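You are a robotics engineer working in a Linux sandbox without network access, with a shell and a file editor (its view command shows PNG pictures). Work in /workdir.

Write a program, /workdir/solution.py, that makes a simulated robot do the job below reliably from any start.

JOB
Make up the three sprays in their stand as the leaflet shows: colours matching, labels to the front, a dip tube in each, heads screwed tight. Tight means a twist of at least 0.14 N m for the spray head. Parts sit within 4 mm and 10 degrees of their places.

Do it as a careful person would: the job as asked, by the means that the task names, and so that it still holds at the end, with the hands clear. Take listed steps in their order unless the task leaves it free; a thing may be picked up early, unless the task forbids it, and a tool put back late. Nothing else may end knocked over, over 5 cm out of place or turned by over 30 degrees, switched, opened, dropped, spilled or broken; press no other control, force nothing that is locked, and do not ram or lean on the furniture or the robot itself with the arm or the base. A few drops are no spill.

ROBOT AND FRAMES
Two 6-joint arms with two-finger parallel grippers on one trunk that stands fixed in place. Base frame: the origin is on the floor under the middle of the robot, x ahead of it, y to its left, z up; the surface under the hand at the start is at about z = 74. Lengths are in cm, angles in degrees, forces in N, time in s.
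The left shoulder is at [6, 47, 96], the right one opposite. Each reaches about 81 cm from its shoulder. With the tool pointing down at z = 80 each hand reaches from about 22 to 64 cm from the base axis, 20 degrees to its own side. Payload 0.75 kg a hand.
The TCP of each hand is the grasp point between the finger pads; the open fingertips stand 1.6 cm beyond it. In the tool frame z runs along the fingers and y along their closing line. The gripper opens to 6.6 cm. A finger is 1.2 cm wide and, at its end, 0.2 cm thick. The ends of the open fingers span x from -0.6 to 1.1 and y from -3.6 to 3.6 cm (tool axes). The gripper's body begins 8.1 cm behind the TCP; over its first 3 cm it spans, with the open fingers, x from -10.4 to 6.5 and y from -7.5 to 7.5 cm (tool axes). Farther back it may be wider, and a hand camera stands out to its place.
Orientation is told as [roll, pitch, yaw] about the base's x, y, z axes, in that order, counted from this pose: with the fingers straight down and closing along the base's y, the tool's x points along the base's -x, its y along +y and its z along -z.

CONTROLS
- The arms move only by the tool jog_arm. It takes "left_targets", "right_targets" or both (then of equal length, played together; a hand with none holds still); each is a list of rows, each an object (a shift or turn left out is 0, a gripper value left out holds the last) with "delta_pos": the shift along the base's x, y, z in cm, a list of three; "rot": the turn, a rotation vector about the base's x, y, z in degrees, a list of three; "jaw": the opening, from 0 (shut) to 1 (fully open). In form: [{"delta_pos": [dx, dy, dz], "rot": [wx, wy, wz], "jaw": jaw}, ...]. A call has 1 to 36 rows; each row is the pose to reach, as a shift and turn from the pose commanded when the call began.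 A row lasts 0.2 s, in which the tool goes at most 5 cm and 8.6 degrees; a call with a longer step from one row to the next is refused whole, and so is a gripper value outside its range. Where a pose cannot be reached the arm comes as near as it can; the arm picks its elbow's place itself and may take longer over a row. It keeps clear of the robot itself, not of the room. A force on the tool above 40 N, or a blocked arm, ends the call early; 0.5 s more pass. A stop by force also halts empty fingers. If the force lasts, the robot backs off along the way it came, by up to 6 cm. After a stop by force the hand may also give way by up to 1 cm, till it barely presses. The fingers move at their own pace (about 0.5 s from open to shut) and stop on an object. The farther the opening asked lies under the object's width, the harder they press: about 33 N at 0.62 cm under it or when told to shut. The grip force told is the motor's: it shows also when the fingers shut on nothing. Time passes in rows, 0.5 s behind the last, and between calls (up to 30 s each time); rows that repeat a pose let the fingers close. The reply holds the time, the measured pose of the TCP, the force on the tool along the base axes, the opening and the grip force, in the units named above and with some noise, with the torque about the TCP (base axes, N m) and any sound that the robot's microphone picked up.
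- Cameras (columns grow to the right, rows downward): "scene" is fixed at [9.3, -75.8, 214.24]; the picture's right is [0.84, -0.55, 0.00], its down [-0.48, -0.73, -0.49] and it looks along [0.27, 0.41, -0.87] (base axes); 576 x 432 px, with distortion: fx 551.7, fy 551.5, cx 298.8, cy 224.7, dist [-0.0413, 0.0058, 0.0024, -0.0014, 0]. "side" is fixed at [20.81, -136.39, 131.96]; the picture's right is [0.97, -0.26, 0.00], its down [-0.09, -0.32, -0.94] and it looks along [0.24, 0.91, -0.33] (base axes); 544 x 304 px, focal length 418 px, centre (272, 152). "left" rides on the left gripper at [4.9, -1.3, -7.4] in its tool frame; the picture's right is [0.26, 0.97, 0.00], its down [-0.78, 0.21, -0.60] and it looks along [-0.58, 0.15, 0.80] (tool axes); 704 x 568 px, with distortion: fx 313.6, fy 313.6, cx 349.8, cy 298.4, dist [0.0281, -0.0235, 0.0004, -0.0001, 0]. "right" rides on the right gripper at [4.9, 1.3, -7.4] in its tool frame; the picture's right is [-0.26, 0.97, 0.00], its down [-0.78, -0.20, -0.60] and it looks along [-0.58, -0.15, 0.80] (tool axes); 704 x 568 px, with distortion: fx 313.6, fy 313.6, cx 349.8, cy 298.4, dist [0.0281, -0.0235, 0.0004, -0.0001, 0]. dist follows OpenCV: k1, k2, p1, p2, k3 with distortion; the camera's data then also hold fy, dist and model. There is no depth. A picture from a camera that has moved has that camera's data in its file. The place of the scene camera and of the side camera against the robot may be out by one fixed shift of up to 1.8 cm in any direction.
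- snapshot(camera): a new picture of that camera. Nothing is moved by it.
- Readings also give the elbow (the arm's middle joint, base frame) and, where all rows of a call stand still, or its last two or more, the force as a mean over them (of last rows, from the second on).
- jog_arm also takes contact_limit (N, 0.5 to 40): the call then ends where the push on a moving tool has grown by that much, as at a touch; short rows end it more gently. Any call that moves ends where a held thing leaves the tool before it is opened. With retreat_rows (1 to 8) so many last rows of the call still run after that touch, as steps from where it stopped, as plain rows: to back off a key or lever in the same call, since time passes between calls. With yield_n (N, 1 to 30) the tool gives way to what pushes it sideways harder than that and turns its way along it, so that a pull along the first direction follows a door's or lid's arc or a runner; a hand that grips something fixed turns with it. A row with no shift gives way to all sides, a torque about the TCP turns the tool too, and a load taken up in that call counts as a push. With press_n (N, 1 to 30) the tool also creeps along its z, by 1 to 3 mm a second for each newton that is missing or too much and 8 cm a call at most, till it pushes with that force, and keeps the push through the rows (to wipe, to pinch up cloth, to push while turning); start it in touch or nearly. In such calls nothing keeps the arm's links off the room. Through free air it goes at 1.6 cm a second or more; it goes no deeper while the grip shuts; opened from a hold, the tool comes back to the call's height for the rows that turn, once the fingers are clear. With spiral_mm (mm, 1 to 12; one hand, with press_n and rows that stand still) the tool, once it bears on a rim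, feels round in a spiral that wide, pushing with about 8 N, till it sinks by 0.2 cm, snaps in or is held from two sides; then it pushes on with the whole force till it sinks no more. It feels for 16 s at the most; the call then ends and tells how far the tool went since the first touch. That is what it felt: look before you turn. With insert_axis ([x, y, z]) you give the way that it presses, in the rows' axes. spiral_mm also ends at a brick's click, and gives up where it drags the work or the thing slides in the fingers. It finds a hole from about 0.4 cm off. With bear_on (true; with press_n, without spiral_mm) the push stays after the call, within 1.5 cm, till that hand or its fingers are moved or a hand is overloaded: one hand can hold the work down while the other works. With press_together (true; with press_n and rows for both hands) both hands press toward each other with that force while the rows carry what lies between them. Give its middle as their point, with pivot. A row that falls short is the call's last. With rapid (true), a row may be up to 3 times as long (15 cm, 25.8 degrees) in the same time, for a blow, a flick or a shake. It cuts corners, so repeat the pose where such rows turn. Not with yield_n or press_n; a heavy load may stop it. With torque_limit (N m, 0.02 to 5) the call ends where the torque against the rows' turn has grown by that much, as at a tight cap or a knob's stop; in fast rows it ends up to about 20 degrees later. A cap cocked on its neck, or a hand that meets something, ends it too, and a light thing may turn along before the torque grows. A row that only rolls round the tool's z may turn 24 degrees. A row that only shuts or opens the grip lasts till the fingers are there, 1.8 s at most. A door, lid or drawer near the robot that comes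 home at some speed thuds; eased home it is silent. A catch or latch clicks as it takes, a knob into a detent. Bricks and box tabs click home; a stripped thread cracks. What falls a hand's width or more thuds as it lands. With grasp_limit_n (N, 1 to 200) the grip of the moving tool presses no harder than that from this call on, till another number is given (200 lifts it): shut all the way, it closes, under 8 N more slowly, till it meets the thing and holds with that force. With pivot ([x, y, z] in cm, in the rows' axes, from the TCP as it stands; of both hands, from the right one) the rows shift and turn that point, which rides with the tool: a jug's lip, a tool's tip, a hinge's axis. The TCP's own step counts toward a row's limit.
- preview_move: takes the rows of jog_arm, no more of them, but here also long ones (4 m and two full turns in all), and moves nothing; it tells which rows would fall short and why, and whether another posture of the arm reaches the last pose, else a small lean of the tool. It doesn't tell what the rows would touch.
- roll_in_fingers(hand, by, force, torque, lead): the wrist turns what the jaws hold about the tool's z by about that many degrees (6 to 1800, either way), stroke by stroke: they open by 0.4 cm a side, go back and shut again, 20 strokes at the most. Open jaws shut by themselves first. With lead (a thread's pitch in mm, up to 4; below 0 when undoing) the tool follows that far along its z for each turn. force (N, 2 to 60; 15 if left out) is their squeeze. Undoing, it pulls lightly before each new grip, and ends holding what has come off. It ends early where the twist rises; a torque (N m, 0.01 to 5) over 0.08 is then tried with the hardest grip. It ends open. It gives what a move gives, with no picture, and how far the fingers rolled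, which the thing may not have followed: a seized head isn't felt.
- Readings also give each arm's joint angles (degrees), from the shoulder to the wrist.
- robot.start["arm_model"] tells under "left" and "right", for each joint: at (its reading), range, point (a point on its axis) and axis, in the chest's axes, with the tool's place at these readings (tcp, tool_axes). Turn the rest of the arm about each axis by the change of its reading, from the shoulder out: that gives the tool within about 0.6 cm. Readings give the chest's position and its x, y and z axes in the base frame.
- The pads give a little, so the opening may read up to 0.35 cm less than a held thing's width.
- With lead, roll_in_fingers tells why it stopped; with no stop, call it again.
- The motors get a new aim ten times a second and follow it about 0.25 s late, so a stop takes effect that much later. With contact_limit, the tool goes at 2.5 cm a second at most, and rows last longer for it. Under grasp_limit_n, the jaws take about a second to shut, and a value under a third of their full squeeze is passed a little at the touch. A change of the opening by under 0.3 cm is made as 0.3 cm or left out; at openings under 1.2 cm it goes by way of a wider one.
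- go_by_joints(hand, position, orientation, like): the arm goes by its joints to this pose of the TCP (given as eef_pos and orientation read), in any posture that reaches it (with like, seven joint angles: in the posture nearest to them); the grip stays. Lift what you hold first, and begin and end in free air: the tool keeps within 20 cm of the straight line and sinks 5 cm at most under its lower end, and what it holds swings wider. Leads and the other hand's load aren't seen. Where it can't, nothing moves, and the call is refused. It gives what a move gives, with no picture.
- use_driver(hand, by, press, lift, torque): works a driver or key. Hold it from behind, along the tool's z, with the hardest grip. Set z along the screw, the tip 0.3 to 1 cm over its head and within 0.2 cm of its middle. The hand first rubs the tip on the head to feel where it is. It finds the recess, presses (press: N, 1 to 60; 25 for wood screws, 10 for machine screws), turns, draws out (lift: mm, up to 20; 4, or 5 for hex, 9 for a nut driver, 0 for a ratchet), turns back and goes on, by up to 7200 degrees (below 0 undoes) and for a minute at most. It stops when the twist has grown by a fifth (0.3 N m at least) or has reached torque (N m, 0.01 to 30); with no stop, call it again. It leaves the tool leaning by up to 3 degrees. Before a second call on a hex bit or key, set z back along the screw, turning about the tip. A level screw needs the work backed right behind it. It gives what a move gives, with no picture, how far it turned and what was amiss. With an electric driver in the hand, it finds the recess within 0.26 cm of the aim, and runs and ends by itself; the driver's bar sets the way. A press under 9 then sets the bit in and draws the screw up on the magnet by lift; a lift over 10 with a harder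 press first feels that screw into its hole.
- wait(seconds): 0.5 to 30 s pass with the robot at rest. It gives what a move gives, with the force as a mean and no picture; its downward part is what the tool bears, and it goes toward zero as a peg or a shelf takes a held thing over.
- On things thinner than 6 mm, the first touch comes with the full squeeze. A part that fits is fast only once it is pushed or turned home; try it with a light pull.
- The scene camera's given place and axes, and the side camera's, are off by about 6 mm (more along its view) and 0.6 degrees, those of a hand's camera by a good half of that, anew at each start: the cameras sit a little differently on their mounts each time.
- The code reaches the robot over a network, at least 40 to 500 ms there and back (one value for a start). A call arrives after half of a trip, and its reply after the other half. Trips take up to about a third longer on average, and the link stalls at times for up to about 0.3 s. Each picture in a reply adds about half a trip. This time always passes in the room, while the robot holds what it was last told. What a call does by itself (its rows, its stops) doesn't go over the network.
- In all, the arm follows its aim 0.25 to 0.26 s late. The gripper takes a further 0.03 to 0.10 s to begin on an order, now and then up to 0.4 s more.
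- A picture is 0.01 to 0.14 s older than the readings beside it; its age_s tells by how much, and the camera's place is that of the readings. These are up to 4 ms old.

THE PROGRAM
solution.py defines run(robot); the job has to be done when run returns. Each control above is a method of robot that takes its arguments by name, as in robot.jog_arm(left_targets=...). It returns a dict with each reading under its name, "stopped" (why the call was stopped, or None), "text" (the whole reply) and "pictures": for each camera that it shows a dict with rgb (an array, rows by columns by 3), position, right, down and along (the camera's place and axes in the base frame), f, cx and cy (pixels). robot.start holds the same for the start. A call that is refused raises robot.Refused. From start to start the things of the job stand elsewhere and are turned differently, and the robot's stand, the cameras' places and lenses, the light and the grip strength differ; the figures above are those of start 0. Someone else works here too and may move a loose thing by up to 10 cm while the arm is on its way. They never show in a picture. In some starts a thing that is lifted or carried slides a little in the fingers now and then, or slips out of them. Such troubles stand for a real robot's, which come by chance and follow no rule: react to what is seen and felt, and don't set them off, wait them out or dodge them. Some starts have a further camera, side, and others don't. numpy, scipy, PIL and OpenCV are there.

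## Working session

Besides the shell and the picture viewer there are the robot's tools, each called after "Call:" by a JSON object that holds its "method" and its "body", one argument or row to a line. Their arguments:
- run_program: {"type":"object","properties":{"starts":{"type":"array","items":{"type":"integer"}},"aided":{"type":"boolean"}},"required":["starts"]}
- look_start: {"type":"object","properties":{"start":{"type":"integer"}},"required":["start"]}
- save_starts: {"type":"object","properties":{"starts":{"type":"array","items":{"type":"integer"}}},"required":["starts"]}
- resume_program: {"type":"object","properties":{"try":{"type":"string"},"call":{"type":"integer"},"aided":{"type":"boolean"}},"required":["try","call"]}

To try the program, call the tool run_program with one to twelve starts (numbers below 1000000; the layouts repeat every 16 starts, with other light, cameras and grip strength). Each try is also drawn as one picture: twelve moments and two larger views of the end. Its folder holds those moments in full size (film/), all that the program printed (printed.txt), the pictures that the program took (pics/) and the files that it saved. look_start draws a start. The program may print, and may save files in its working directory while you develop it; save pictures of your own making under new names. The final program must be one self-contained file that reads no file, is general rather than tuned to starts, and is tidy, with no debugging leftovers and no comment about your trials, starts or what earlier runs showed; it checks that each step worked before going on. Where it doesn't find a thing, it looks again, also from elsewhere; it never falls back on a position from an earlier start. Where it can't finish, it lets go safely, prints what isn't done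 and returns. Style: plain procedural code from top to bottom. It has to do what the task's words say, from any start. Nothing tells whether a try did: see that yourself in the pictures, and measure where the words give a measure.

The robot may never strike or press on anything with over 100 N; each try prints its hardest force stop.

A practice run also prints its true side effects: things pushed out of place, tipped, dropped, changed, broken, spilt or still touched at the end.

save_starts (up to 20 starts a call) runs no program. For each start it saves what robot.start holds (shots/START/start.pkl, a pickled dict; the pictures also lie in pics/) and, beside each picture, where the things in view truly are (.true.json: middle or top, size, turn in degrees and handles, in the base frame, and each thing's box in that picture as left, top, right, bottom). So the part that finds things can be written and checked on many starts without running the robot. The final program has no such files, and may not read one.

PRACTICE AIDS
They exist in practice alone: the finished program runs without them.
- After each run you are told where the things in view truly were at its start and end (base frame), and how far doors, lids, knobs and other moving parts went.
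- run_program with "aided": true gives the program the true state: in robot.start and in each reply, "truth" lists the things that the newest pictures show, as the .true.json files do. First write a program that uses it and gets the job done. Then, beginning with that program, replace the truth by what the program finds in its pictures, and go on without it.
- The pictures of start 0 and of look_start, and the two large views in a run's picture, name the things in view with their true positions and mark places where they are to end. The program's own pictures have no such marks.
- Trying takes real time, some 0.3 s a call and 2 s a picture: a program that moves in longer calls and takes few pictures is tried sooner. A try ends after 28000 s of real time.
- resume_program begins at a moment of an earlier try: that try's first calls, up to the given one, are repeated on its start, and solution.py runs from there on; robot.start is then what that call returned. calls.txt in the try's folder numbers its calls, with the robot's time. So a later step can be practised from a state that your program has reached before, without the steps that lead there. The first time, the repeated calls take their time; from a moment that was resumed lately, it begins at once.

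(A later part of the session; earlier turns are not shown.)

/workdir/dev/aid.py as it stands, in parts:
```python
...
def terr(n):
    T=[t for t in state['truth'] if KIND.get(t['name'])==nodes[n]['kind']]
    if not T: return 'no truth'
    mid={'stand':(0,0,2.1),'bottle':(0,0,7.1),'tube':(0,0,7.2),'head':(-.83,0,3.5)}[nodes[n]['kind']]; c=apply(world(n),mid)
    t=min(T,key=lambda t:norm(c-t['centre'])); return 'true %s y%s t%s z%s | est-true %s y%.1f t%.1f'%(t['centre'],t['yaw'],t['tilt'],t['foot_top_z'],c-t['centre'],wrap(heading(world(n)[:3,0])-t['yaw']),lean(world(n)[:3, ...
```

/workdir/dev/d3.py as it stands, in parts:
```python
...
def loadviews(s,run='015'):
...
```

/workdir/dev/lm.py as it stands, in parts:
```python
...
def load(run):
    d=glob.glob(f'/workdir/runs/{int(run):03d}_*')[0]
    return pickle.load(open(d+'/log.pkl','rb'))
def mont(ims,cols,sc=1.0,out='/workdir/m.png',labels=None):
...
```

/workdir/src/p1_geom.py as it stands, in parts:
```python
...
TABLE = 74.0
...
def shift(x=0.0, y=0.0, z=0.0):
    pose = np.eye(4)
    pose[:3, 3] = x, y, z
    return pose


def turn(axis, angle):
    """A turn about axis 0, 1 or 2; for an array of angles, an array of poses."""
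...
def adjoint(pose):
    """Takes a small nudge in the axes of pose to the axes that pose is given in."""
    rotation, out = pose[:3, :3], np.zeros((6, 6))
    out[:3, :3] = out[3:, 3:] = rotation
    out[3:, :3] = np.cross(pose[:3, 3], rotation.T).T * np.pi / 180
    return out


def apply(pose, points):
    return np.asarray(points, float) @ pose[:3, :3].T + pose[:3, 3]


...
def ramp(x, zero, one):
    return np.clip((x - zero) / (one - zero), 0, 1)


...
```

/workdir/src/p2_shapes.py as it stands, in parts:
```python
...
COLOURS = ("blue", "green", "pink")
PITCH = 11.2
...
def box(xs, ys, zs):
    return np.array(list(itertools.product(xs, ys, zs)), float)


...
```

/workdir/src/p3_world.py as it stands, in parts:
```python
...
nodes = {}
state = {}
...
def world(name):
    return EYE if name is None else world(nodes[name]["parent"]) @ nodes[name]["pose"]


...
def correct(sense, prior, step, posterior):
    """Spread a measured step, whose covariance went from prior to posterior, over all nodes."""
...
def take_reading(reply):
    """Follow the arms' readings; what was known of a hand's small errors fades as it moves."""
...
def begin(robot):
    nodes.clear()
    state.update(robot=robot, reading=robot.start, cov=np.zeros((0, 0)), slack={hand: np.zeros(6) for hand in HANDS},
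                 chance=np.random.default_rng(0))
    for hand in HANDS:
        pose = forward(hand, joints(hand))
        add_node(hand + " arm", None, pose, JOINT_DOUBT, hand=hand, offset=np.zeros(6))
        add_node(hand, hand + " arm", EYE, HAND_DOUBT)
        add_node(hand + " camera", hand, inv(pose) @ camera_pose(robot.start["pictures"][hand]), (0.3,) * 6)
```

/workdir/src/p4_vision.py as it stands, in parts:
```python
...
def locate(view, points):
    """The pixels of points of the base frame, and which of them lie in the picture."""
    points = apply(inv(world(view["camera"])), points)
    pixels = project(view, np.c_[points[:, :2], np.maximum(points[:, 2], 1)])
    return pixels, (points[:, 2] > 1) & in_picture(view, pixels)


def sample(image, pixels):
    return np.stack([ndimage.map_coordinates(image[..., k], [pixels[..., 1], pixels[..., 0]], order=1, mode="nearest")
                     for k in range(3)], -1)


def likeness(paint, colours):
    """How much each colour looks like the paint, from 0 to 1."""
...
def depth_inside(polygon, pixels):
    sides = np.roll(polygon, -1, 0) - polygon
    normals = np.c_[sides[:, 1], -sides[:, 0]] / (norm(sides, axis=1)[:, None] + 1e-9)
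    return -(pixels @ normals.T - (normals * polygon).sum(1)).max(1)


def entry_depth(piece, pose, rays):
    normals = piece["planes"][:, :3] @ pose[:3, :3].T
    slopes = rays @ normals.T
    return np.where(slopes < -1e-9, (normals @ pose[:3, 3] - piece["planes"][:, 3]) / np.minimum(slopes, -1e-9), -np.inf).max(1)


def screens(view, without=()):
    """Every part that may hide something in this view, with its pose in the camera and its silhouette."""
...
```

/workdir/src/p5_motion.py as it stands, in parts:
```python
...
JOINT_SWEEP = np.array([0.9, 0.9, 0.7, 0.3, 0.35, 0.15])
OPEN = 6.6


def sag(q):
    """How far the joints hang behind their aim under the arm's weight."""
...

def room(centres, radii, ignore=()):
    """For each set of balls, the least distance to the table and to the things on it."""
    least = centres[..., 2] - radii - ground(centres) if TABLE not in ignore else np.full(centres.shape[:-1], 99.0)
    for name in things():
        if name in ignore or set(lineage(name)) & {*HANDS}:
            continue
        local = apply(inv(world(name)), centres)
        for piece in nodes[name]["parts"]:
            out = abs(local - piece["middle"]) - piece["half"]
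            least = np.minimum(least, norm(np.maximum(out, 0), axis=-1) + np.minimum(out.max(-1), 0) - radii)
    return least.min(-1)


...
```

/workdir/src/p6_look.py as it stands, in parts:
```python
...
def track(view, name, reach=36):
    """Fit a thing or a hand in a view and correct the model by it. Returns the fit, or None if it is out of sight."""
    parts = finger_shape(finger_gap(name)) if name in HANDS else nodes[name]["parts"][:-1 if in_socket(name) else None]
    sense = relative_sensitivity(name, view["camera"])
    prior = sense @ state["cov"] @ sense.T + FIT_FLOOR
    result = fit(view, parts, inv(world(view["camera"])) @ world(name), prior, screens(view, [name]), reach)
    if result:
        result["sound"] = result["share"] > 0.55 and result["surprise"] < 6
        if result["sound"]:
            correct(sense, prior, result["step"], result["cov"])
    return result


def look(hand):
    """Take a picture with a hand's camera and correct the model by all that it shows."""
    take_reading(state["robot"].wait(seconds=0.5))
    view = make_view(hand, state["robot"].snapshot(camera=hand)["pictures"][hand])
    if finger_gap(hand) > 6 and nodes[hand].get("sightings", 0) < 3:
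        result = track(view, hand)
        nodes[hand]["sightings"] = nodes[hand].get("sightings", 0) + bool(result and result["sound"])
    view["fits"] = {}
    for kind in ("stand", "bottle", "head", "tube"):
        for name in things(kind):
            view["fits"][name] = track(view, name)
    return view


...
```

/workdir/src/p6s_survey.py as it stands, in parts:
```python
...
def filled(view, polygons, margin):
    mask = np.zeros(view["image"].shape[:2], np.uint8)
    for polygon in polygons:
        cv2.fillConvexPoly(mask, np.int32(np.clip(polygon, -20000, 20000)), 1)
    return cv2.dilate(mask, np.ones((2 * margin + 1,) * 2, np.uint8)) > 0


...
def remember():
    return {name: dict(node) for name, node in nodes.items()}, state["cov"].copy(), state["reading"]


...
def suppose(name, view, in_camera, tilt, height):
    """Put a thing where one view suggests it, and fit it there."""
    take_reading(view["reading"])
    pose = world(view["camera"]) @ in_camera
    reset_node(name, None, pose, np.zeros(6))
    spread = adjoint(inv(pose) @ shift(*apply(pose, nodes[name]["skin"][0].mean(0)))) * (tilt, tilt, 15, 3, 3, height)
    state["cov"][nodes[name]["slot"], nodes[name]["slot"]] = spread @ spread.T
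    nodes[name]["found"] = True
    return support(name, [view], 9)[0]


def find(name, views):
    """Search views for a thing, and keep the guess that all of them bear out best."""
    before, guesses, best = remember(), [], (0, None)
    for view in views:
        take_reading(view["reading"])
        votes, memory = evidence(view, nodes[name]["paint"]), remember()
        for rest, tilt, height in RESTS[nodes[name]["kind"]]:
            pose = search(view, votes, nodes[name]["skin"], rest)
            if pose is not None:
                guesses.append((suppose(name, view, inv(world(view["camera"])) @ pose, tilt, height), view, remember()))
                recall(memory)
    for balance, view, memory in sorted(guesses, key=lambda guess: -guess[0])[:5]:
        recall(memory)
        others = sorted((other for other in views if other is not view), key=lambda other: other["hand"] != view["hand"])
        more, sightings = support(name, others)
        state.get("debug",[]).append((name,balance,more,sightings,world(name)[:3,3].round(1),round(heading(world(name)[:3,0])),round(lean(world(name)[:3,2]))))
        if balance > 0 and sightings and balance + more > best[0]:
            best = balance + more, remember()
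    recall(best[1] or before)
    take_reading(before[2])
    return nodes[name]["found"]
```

```bash
cd /workdir; python3 - <<'E'
p='src/p6_look.py'; s=open(p).read()
s=s.replace('''def look(hand):''','''def colours_at(view, name, points):
    """The colours at points of a thing, in its own axes; NaN where they are out of sight."""
    points = apply(world(name), points)
    pixels, seen = locate(view, points)
    points = apply(inv(world(view["camera"])), points)
    for piece, pose, polygon in screens(view, [name]):
        seen &= (depth_inside(polygon, pixels) < -3) | (entry_depth(piece, pose, points / points[:, 2:]) > points[:, 2])
    return np.where(seen[:, None], sample(view["image"], pixels), np.nan)


def front_vote(view, name):
    """Above 0 if the view shows that the front of a bottle or of the stand faces -y, below 0 if it faces +y."""
    eye = apply(inv(world(name)), world(view["camera"])[:3, 3]) - (0, 0, 4)
    side, weight = np.sign(eye[1]), ramp(abs(eye[1]) / norm(eye), 0.25, 0.5) * ramp(norm(eye), 90, 40)
    if name == "stand":
        colours = colours_at(view, name, box(np.add.outer((-PITCH, 0, PITCH), (-1.5, 0, 1.5)).ravel(), [2.55 * side], [2.65]))
        votes = np.max([likeness(colour, colours) for colour in COLOURS], 0) - 0.4
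    else:
        # The front label has a dark band where the back one is white, and is white where the back one has its bar code.
        shades = colours_at(view, name, box(np.linspace(-1.2, 1.2, 9), [1.87 * side], (4.3, 4.7, 7.9, 8.3))).min(1).reshape(9, 2, 2).mean(2)
        votes = np.clip(np.log((shades[:, 0] + 10) / (shades[:, 1] + 10)) - 0.15, -0.6, 0.6)
    return -side * weight * np.nansum(votes) / 4


def flip(name):
    """Take a thing to stand the other way round."""
    mix = np.eye(len(state["cov"]))
    mix[nodes[name]["slot"], nodes[name]["slot"]] = adjoint(turn(2, 180))
    state["cov"] = mix @ state["cov"] @ mix.T
    nodes[name].update(pose=nodes[name]["pose"] @ turn(2, 180), front=-nodes[name]["front"])


def look(hand):''')
s=s.replace('''            correct(sense, prior, result["step"], result["cov"])
''','''            correct(sense, prior, result["step"], result["cov"])
            if nodes[name].get("kind") in ("stand", "bottle"):
                vote = front_vote(view, name); nodes[name]["votes"]=nodes[name].get("votes",())+(round(vote,1),)
                nodes[name]["front"] += vote
''')
open(p,'w').write(s)
p='src/p6s_survey.py'; s=open(p).read()
s=s.replace('''    nodes[name]["found"] = True
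''','''    nodes[name].update(found=True, front=0)
''')
s=s.replace("if balance > 0 and sightings and balance + more > best[0]:","if balance > 0 and balance + more > best[0]:").replace("remember(), [], (0, None)","remember(), [], (25, None)")
s+='''def chart(views):
    """Map where the table is bare, and how high boards and the leaflet stand on it."""
    reading, (bare, low, white) = state["reading"], np.zeros((3, len(CELLS)), bool)
    for view in views:
        take_reading(view["reading"])
        pixels, seen = locate(view, CELLS)
        image = cv2.blur(view["image"], (3, 3))
        fingers = filled(view, [polygon for _, _, polygon in screens(view)], 4)
        seen[seen] = ~fingers[tuple(np.int32(pixels[seen, ::-1].T))]
        for cells, paint in ((bare, "table"), (low, "table or wood"), (white, "white")):
            cells[seen] |= likeness(paint, sample(image, pixels[seen])) > 0.8
    take_reading(reading)
    bare, low, white = (cells.reshape(CHART_SIZE) for cells in (bare, low, white))
    bare, low = ndimage.binary_opening(bare, np.ones((2, 2))), ndimage.binary_opening(low, np.ones((3, 3)))
    within = (CELLS[:, 0] > 45).reshape(CHART_SIZE) & (low.sum(0) > 8)
    leaflet = ndimage.binary_opening(ndimage.binary_closing(white & within, np.ones((5, 5))) & ~low, np.ones((4, 4)))
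    heights = ndimage.maximum_filter(np.minimum(2.2 * np.cumsum(leaflet, 0), 28), 3)
    state.update(bare=bare, heights=np.maximum(heights, 0.8 * (low & ~bare)))


'''
open(p,'w').write(s)
p='src/p5_motion.py'; s=open(p).read()
s=s.replace('''OPEN = 6.6
''','''OPEN = 6.6
CHART_SIZE = (70, 150)
CELLS = box(15 + np.arange(CHART_SIZE[0]), np.arange(CHART_SIZE[1]) - 90, [TABLE])
''')
s=s.replace('''def room(centres''','''def cells_at(points):
    return tuple(np.clip(np.rint(points[..., k] - CELLS[0, k]), 0, CHART_SIZE[k] - 1).astype(int) for k in (0, 1))


def ground(points):
    return TABLE + state["heights"][cells_at(points)]


def room(centres''')
open(p,'w').write(s)
p='src/p3_world.py'; s=open(p).read()
s=s.replace("chance=np.random.default_rng(0))","chance=np.random.default_rng(0), heights=np.zeros(CHART_SIZE))")
open(p,'w').write(s)
E
sed -i '/^def ground(c)/d' dev/aid.py
cat > dev/d6.py <<'E'
exec(open('/workdir/dev/d3.py').read())
ims=[]
for s in map(int,sys.argv[2:]):
    L,V=loadviews(s); o=[]
    for n in [n for n in nodes if 'kind' in nodes[n]]:
        find(n,V)
        if nodes[n]['kind'] in('stand','bottle'):
            if nodes[n]['front']<0: flip(n)
            o.append('%s %.1f %s %s'%(n[:5],nodes[n]['front'],[float(v) for v in nodes[n]['votes'] if v],terr(n).split()[-2]))
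    print(s,' | '.join(o)); chart(V)
    im=np.dstack([state['heights']*9,state['bare']*160,(state['heights']>0)*120]).clip(0,255).astype(np.uint8)
    im=cv2.resize(im,None,fx=4,fy=4,interpolation=cv2.INTER_NEAREST)
    for t in state['truth']:
        c=apply(shift(*t['centre'])@turn(2,t['yaw']),np.array([(1,1,0),(1,-1,0),(-1,-1,0),(-1,1,0)])*t['size']/2)
        cv2.polylines(im,[np.int32((c[:,1::-1]-CELLS[0,1::-1]+.5)*4)],True,(255,255,255))
    ims.append(im[::-1,::-1])
    pickle.dump(dict(mem=remember(),bare=state['bare'],heights=state['heights'],truth=state['truth']),open('/workdir/dev/w_%d.pkl'%(s%16),'wb'))
pickle.dump(ims,open('/tmp/ims%s.pkl'%sys.argv[1],'wb'))
E
(python3 dev/d6.py a 32 33 34 35 36 37 > /tmp/a.txt &  python3 dev/d6.py b 38 39 40 41 42 43 > /tmp/b.txt; wait); cat /tmp/a.txt /tmp/b.txt; python3 -c "
import sys,pickle; sys.path.insert(0,'dev')
from lm import mont
mont(pickle.load(open('/tmp/imsa.pkl','rb'))+pickle.load(open('/tmp/imsb.pkl','rb')),3,1)"
```

```text
32 stand 1.7 [0.9, 0.5, 0.2] y-0.5 | blue  1.3 [0.5, 0.5, 0.3] y-3.1 | green 0.8 [-0.5, -0.2] y-1.5 | pink  1.5 [-0.4, -0.1, -0.9, -0.1] y-0.3
33 stand 2.6 [0.6, 0.2, 0.9, 0.8] y-0.1 | blue  0.8 [-0.7, -0.1] y-3.0 | green 0.1 [-0.1] y0.2 | pink  0.5 [-0.3, -0.2] y0.5
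34 stand 1.0 [0.3, 0.5, 0.3] y1.0 | blue  0.0 [] y2.9 | green 0.8 [-0.8] y3.6 | pink  0.7 [0.4, 0.2] y-3.0
35 stand 2.4 [0.4, 0.6, 0.7, 0.7] y-0.2 | blue  0.6 [0.5, 0.1] y-0.3 | green 2.9 [-0.9, -1.0, -1.1] y0.2 | pink  1.1 [0.9, 0.3] y-0.5
36 stand 1.9 [0.3, 0.3, 0.3, 0.3, 0.3, 0.6] y0.2 | blue  0.4 [0.2, 0.2] y-0.9 | green 0.7 [0.7] y-0.2 | pink  1.6 [-0.6, -0.6, -0.4] y-1.5
37 stand 1.9 [0.6, 0.7, 0.6] y0.6 | blue  4.4 [1.1, 0.9, 1.1, 1.2] y0.5 | green 0.9 [0.9, 0.1] y1.0 | pink  0.9 [0.1, 0.8] y-1.2
38 stand 1.5 [0.4, 0.4, 0.3, 0.5] y-0.3 | blue  1.4 [-0.2, -0.3, 0.1, -1.0] y0.5 | green 0.8 [-0.5, -0.3] y-0.8 | pink  1.0 [0.8, 0.2] y-2.4
39 stand 0.7 [0.2, 0.3, 0.2] y0.2 | blue  1.4 [-0.3, -0.9, -0.2] y-0.6 | green 0.9 [-0.7, -0.3] y-3.7 | pink  0.6 [0.3, 0.3] y1.9
40 stand 2.8 [0.1, 0.8, 0.4, 0.7, 0.8] y-0.6 | blue  2.1 [-0.1, -0.9, -0.9, -0.3] y-1.4 | green 0.9 [0.3, 0.6] y-1.3 | pink  1.2 [-0.5, -0.2, -0.5] y2.0
41 stand 2.4 [0.5, 0.2, 0.3, 0.7, 0.5, 0.2] y0.1 | blue  2.7 [1.0, 0.7, 0.6, 0.3] y0.4 | green 4.1 [-0.5, -1.1, -1.1, -0.9, -0.5] y0.2 | pink  3.2 [1.1, 0.6, 0.5, 1.0] y-0.4
42 stand 2.4 [0.3, 0.9, 0.1, 0.6, 0.5] y-0.8 | blue  4.2 [1.1, 1.0, 1.1, 0.1, 0.9] y-0.8 | green 1.7 [-0.7, -0.2, -0.8] y-0.1 | pink  1.2 [-0.8, -0.4] y0.4
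43 stand 2.2 [0.4, 0.6, 0.5, 0.7] y0.2 | blue  0.8 [0.2, 0.6] y-0.6 | green 0.1 [-0.1] y1.3 | pink  1.2 [-0.2, -0.6, -0.3] y-1.7
```

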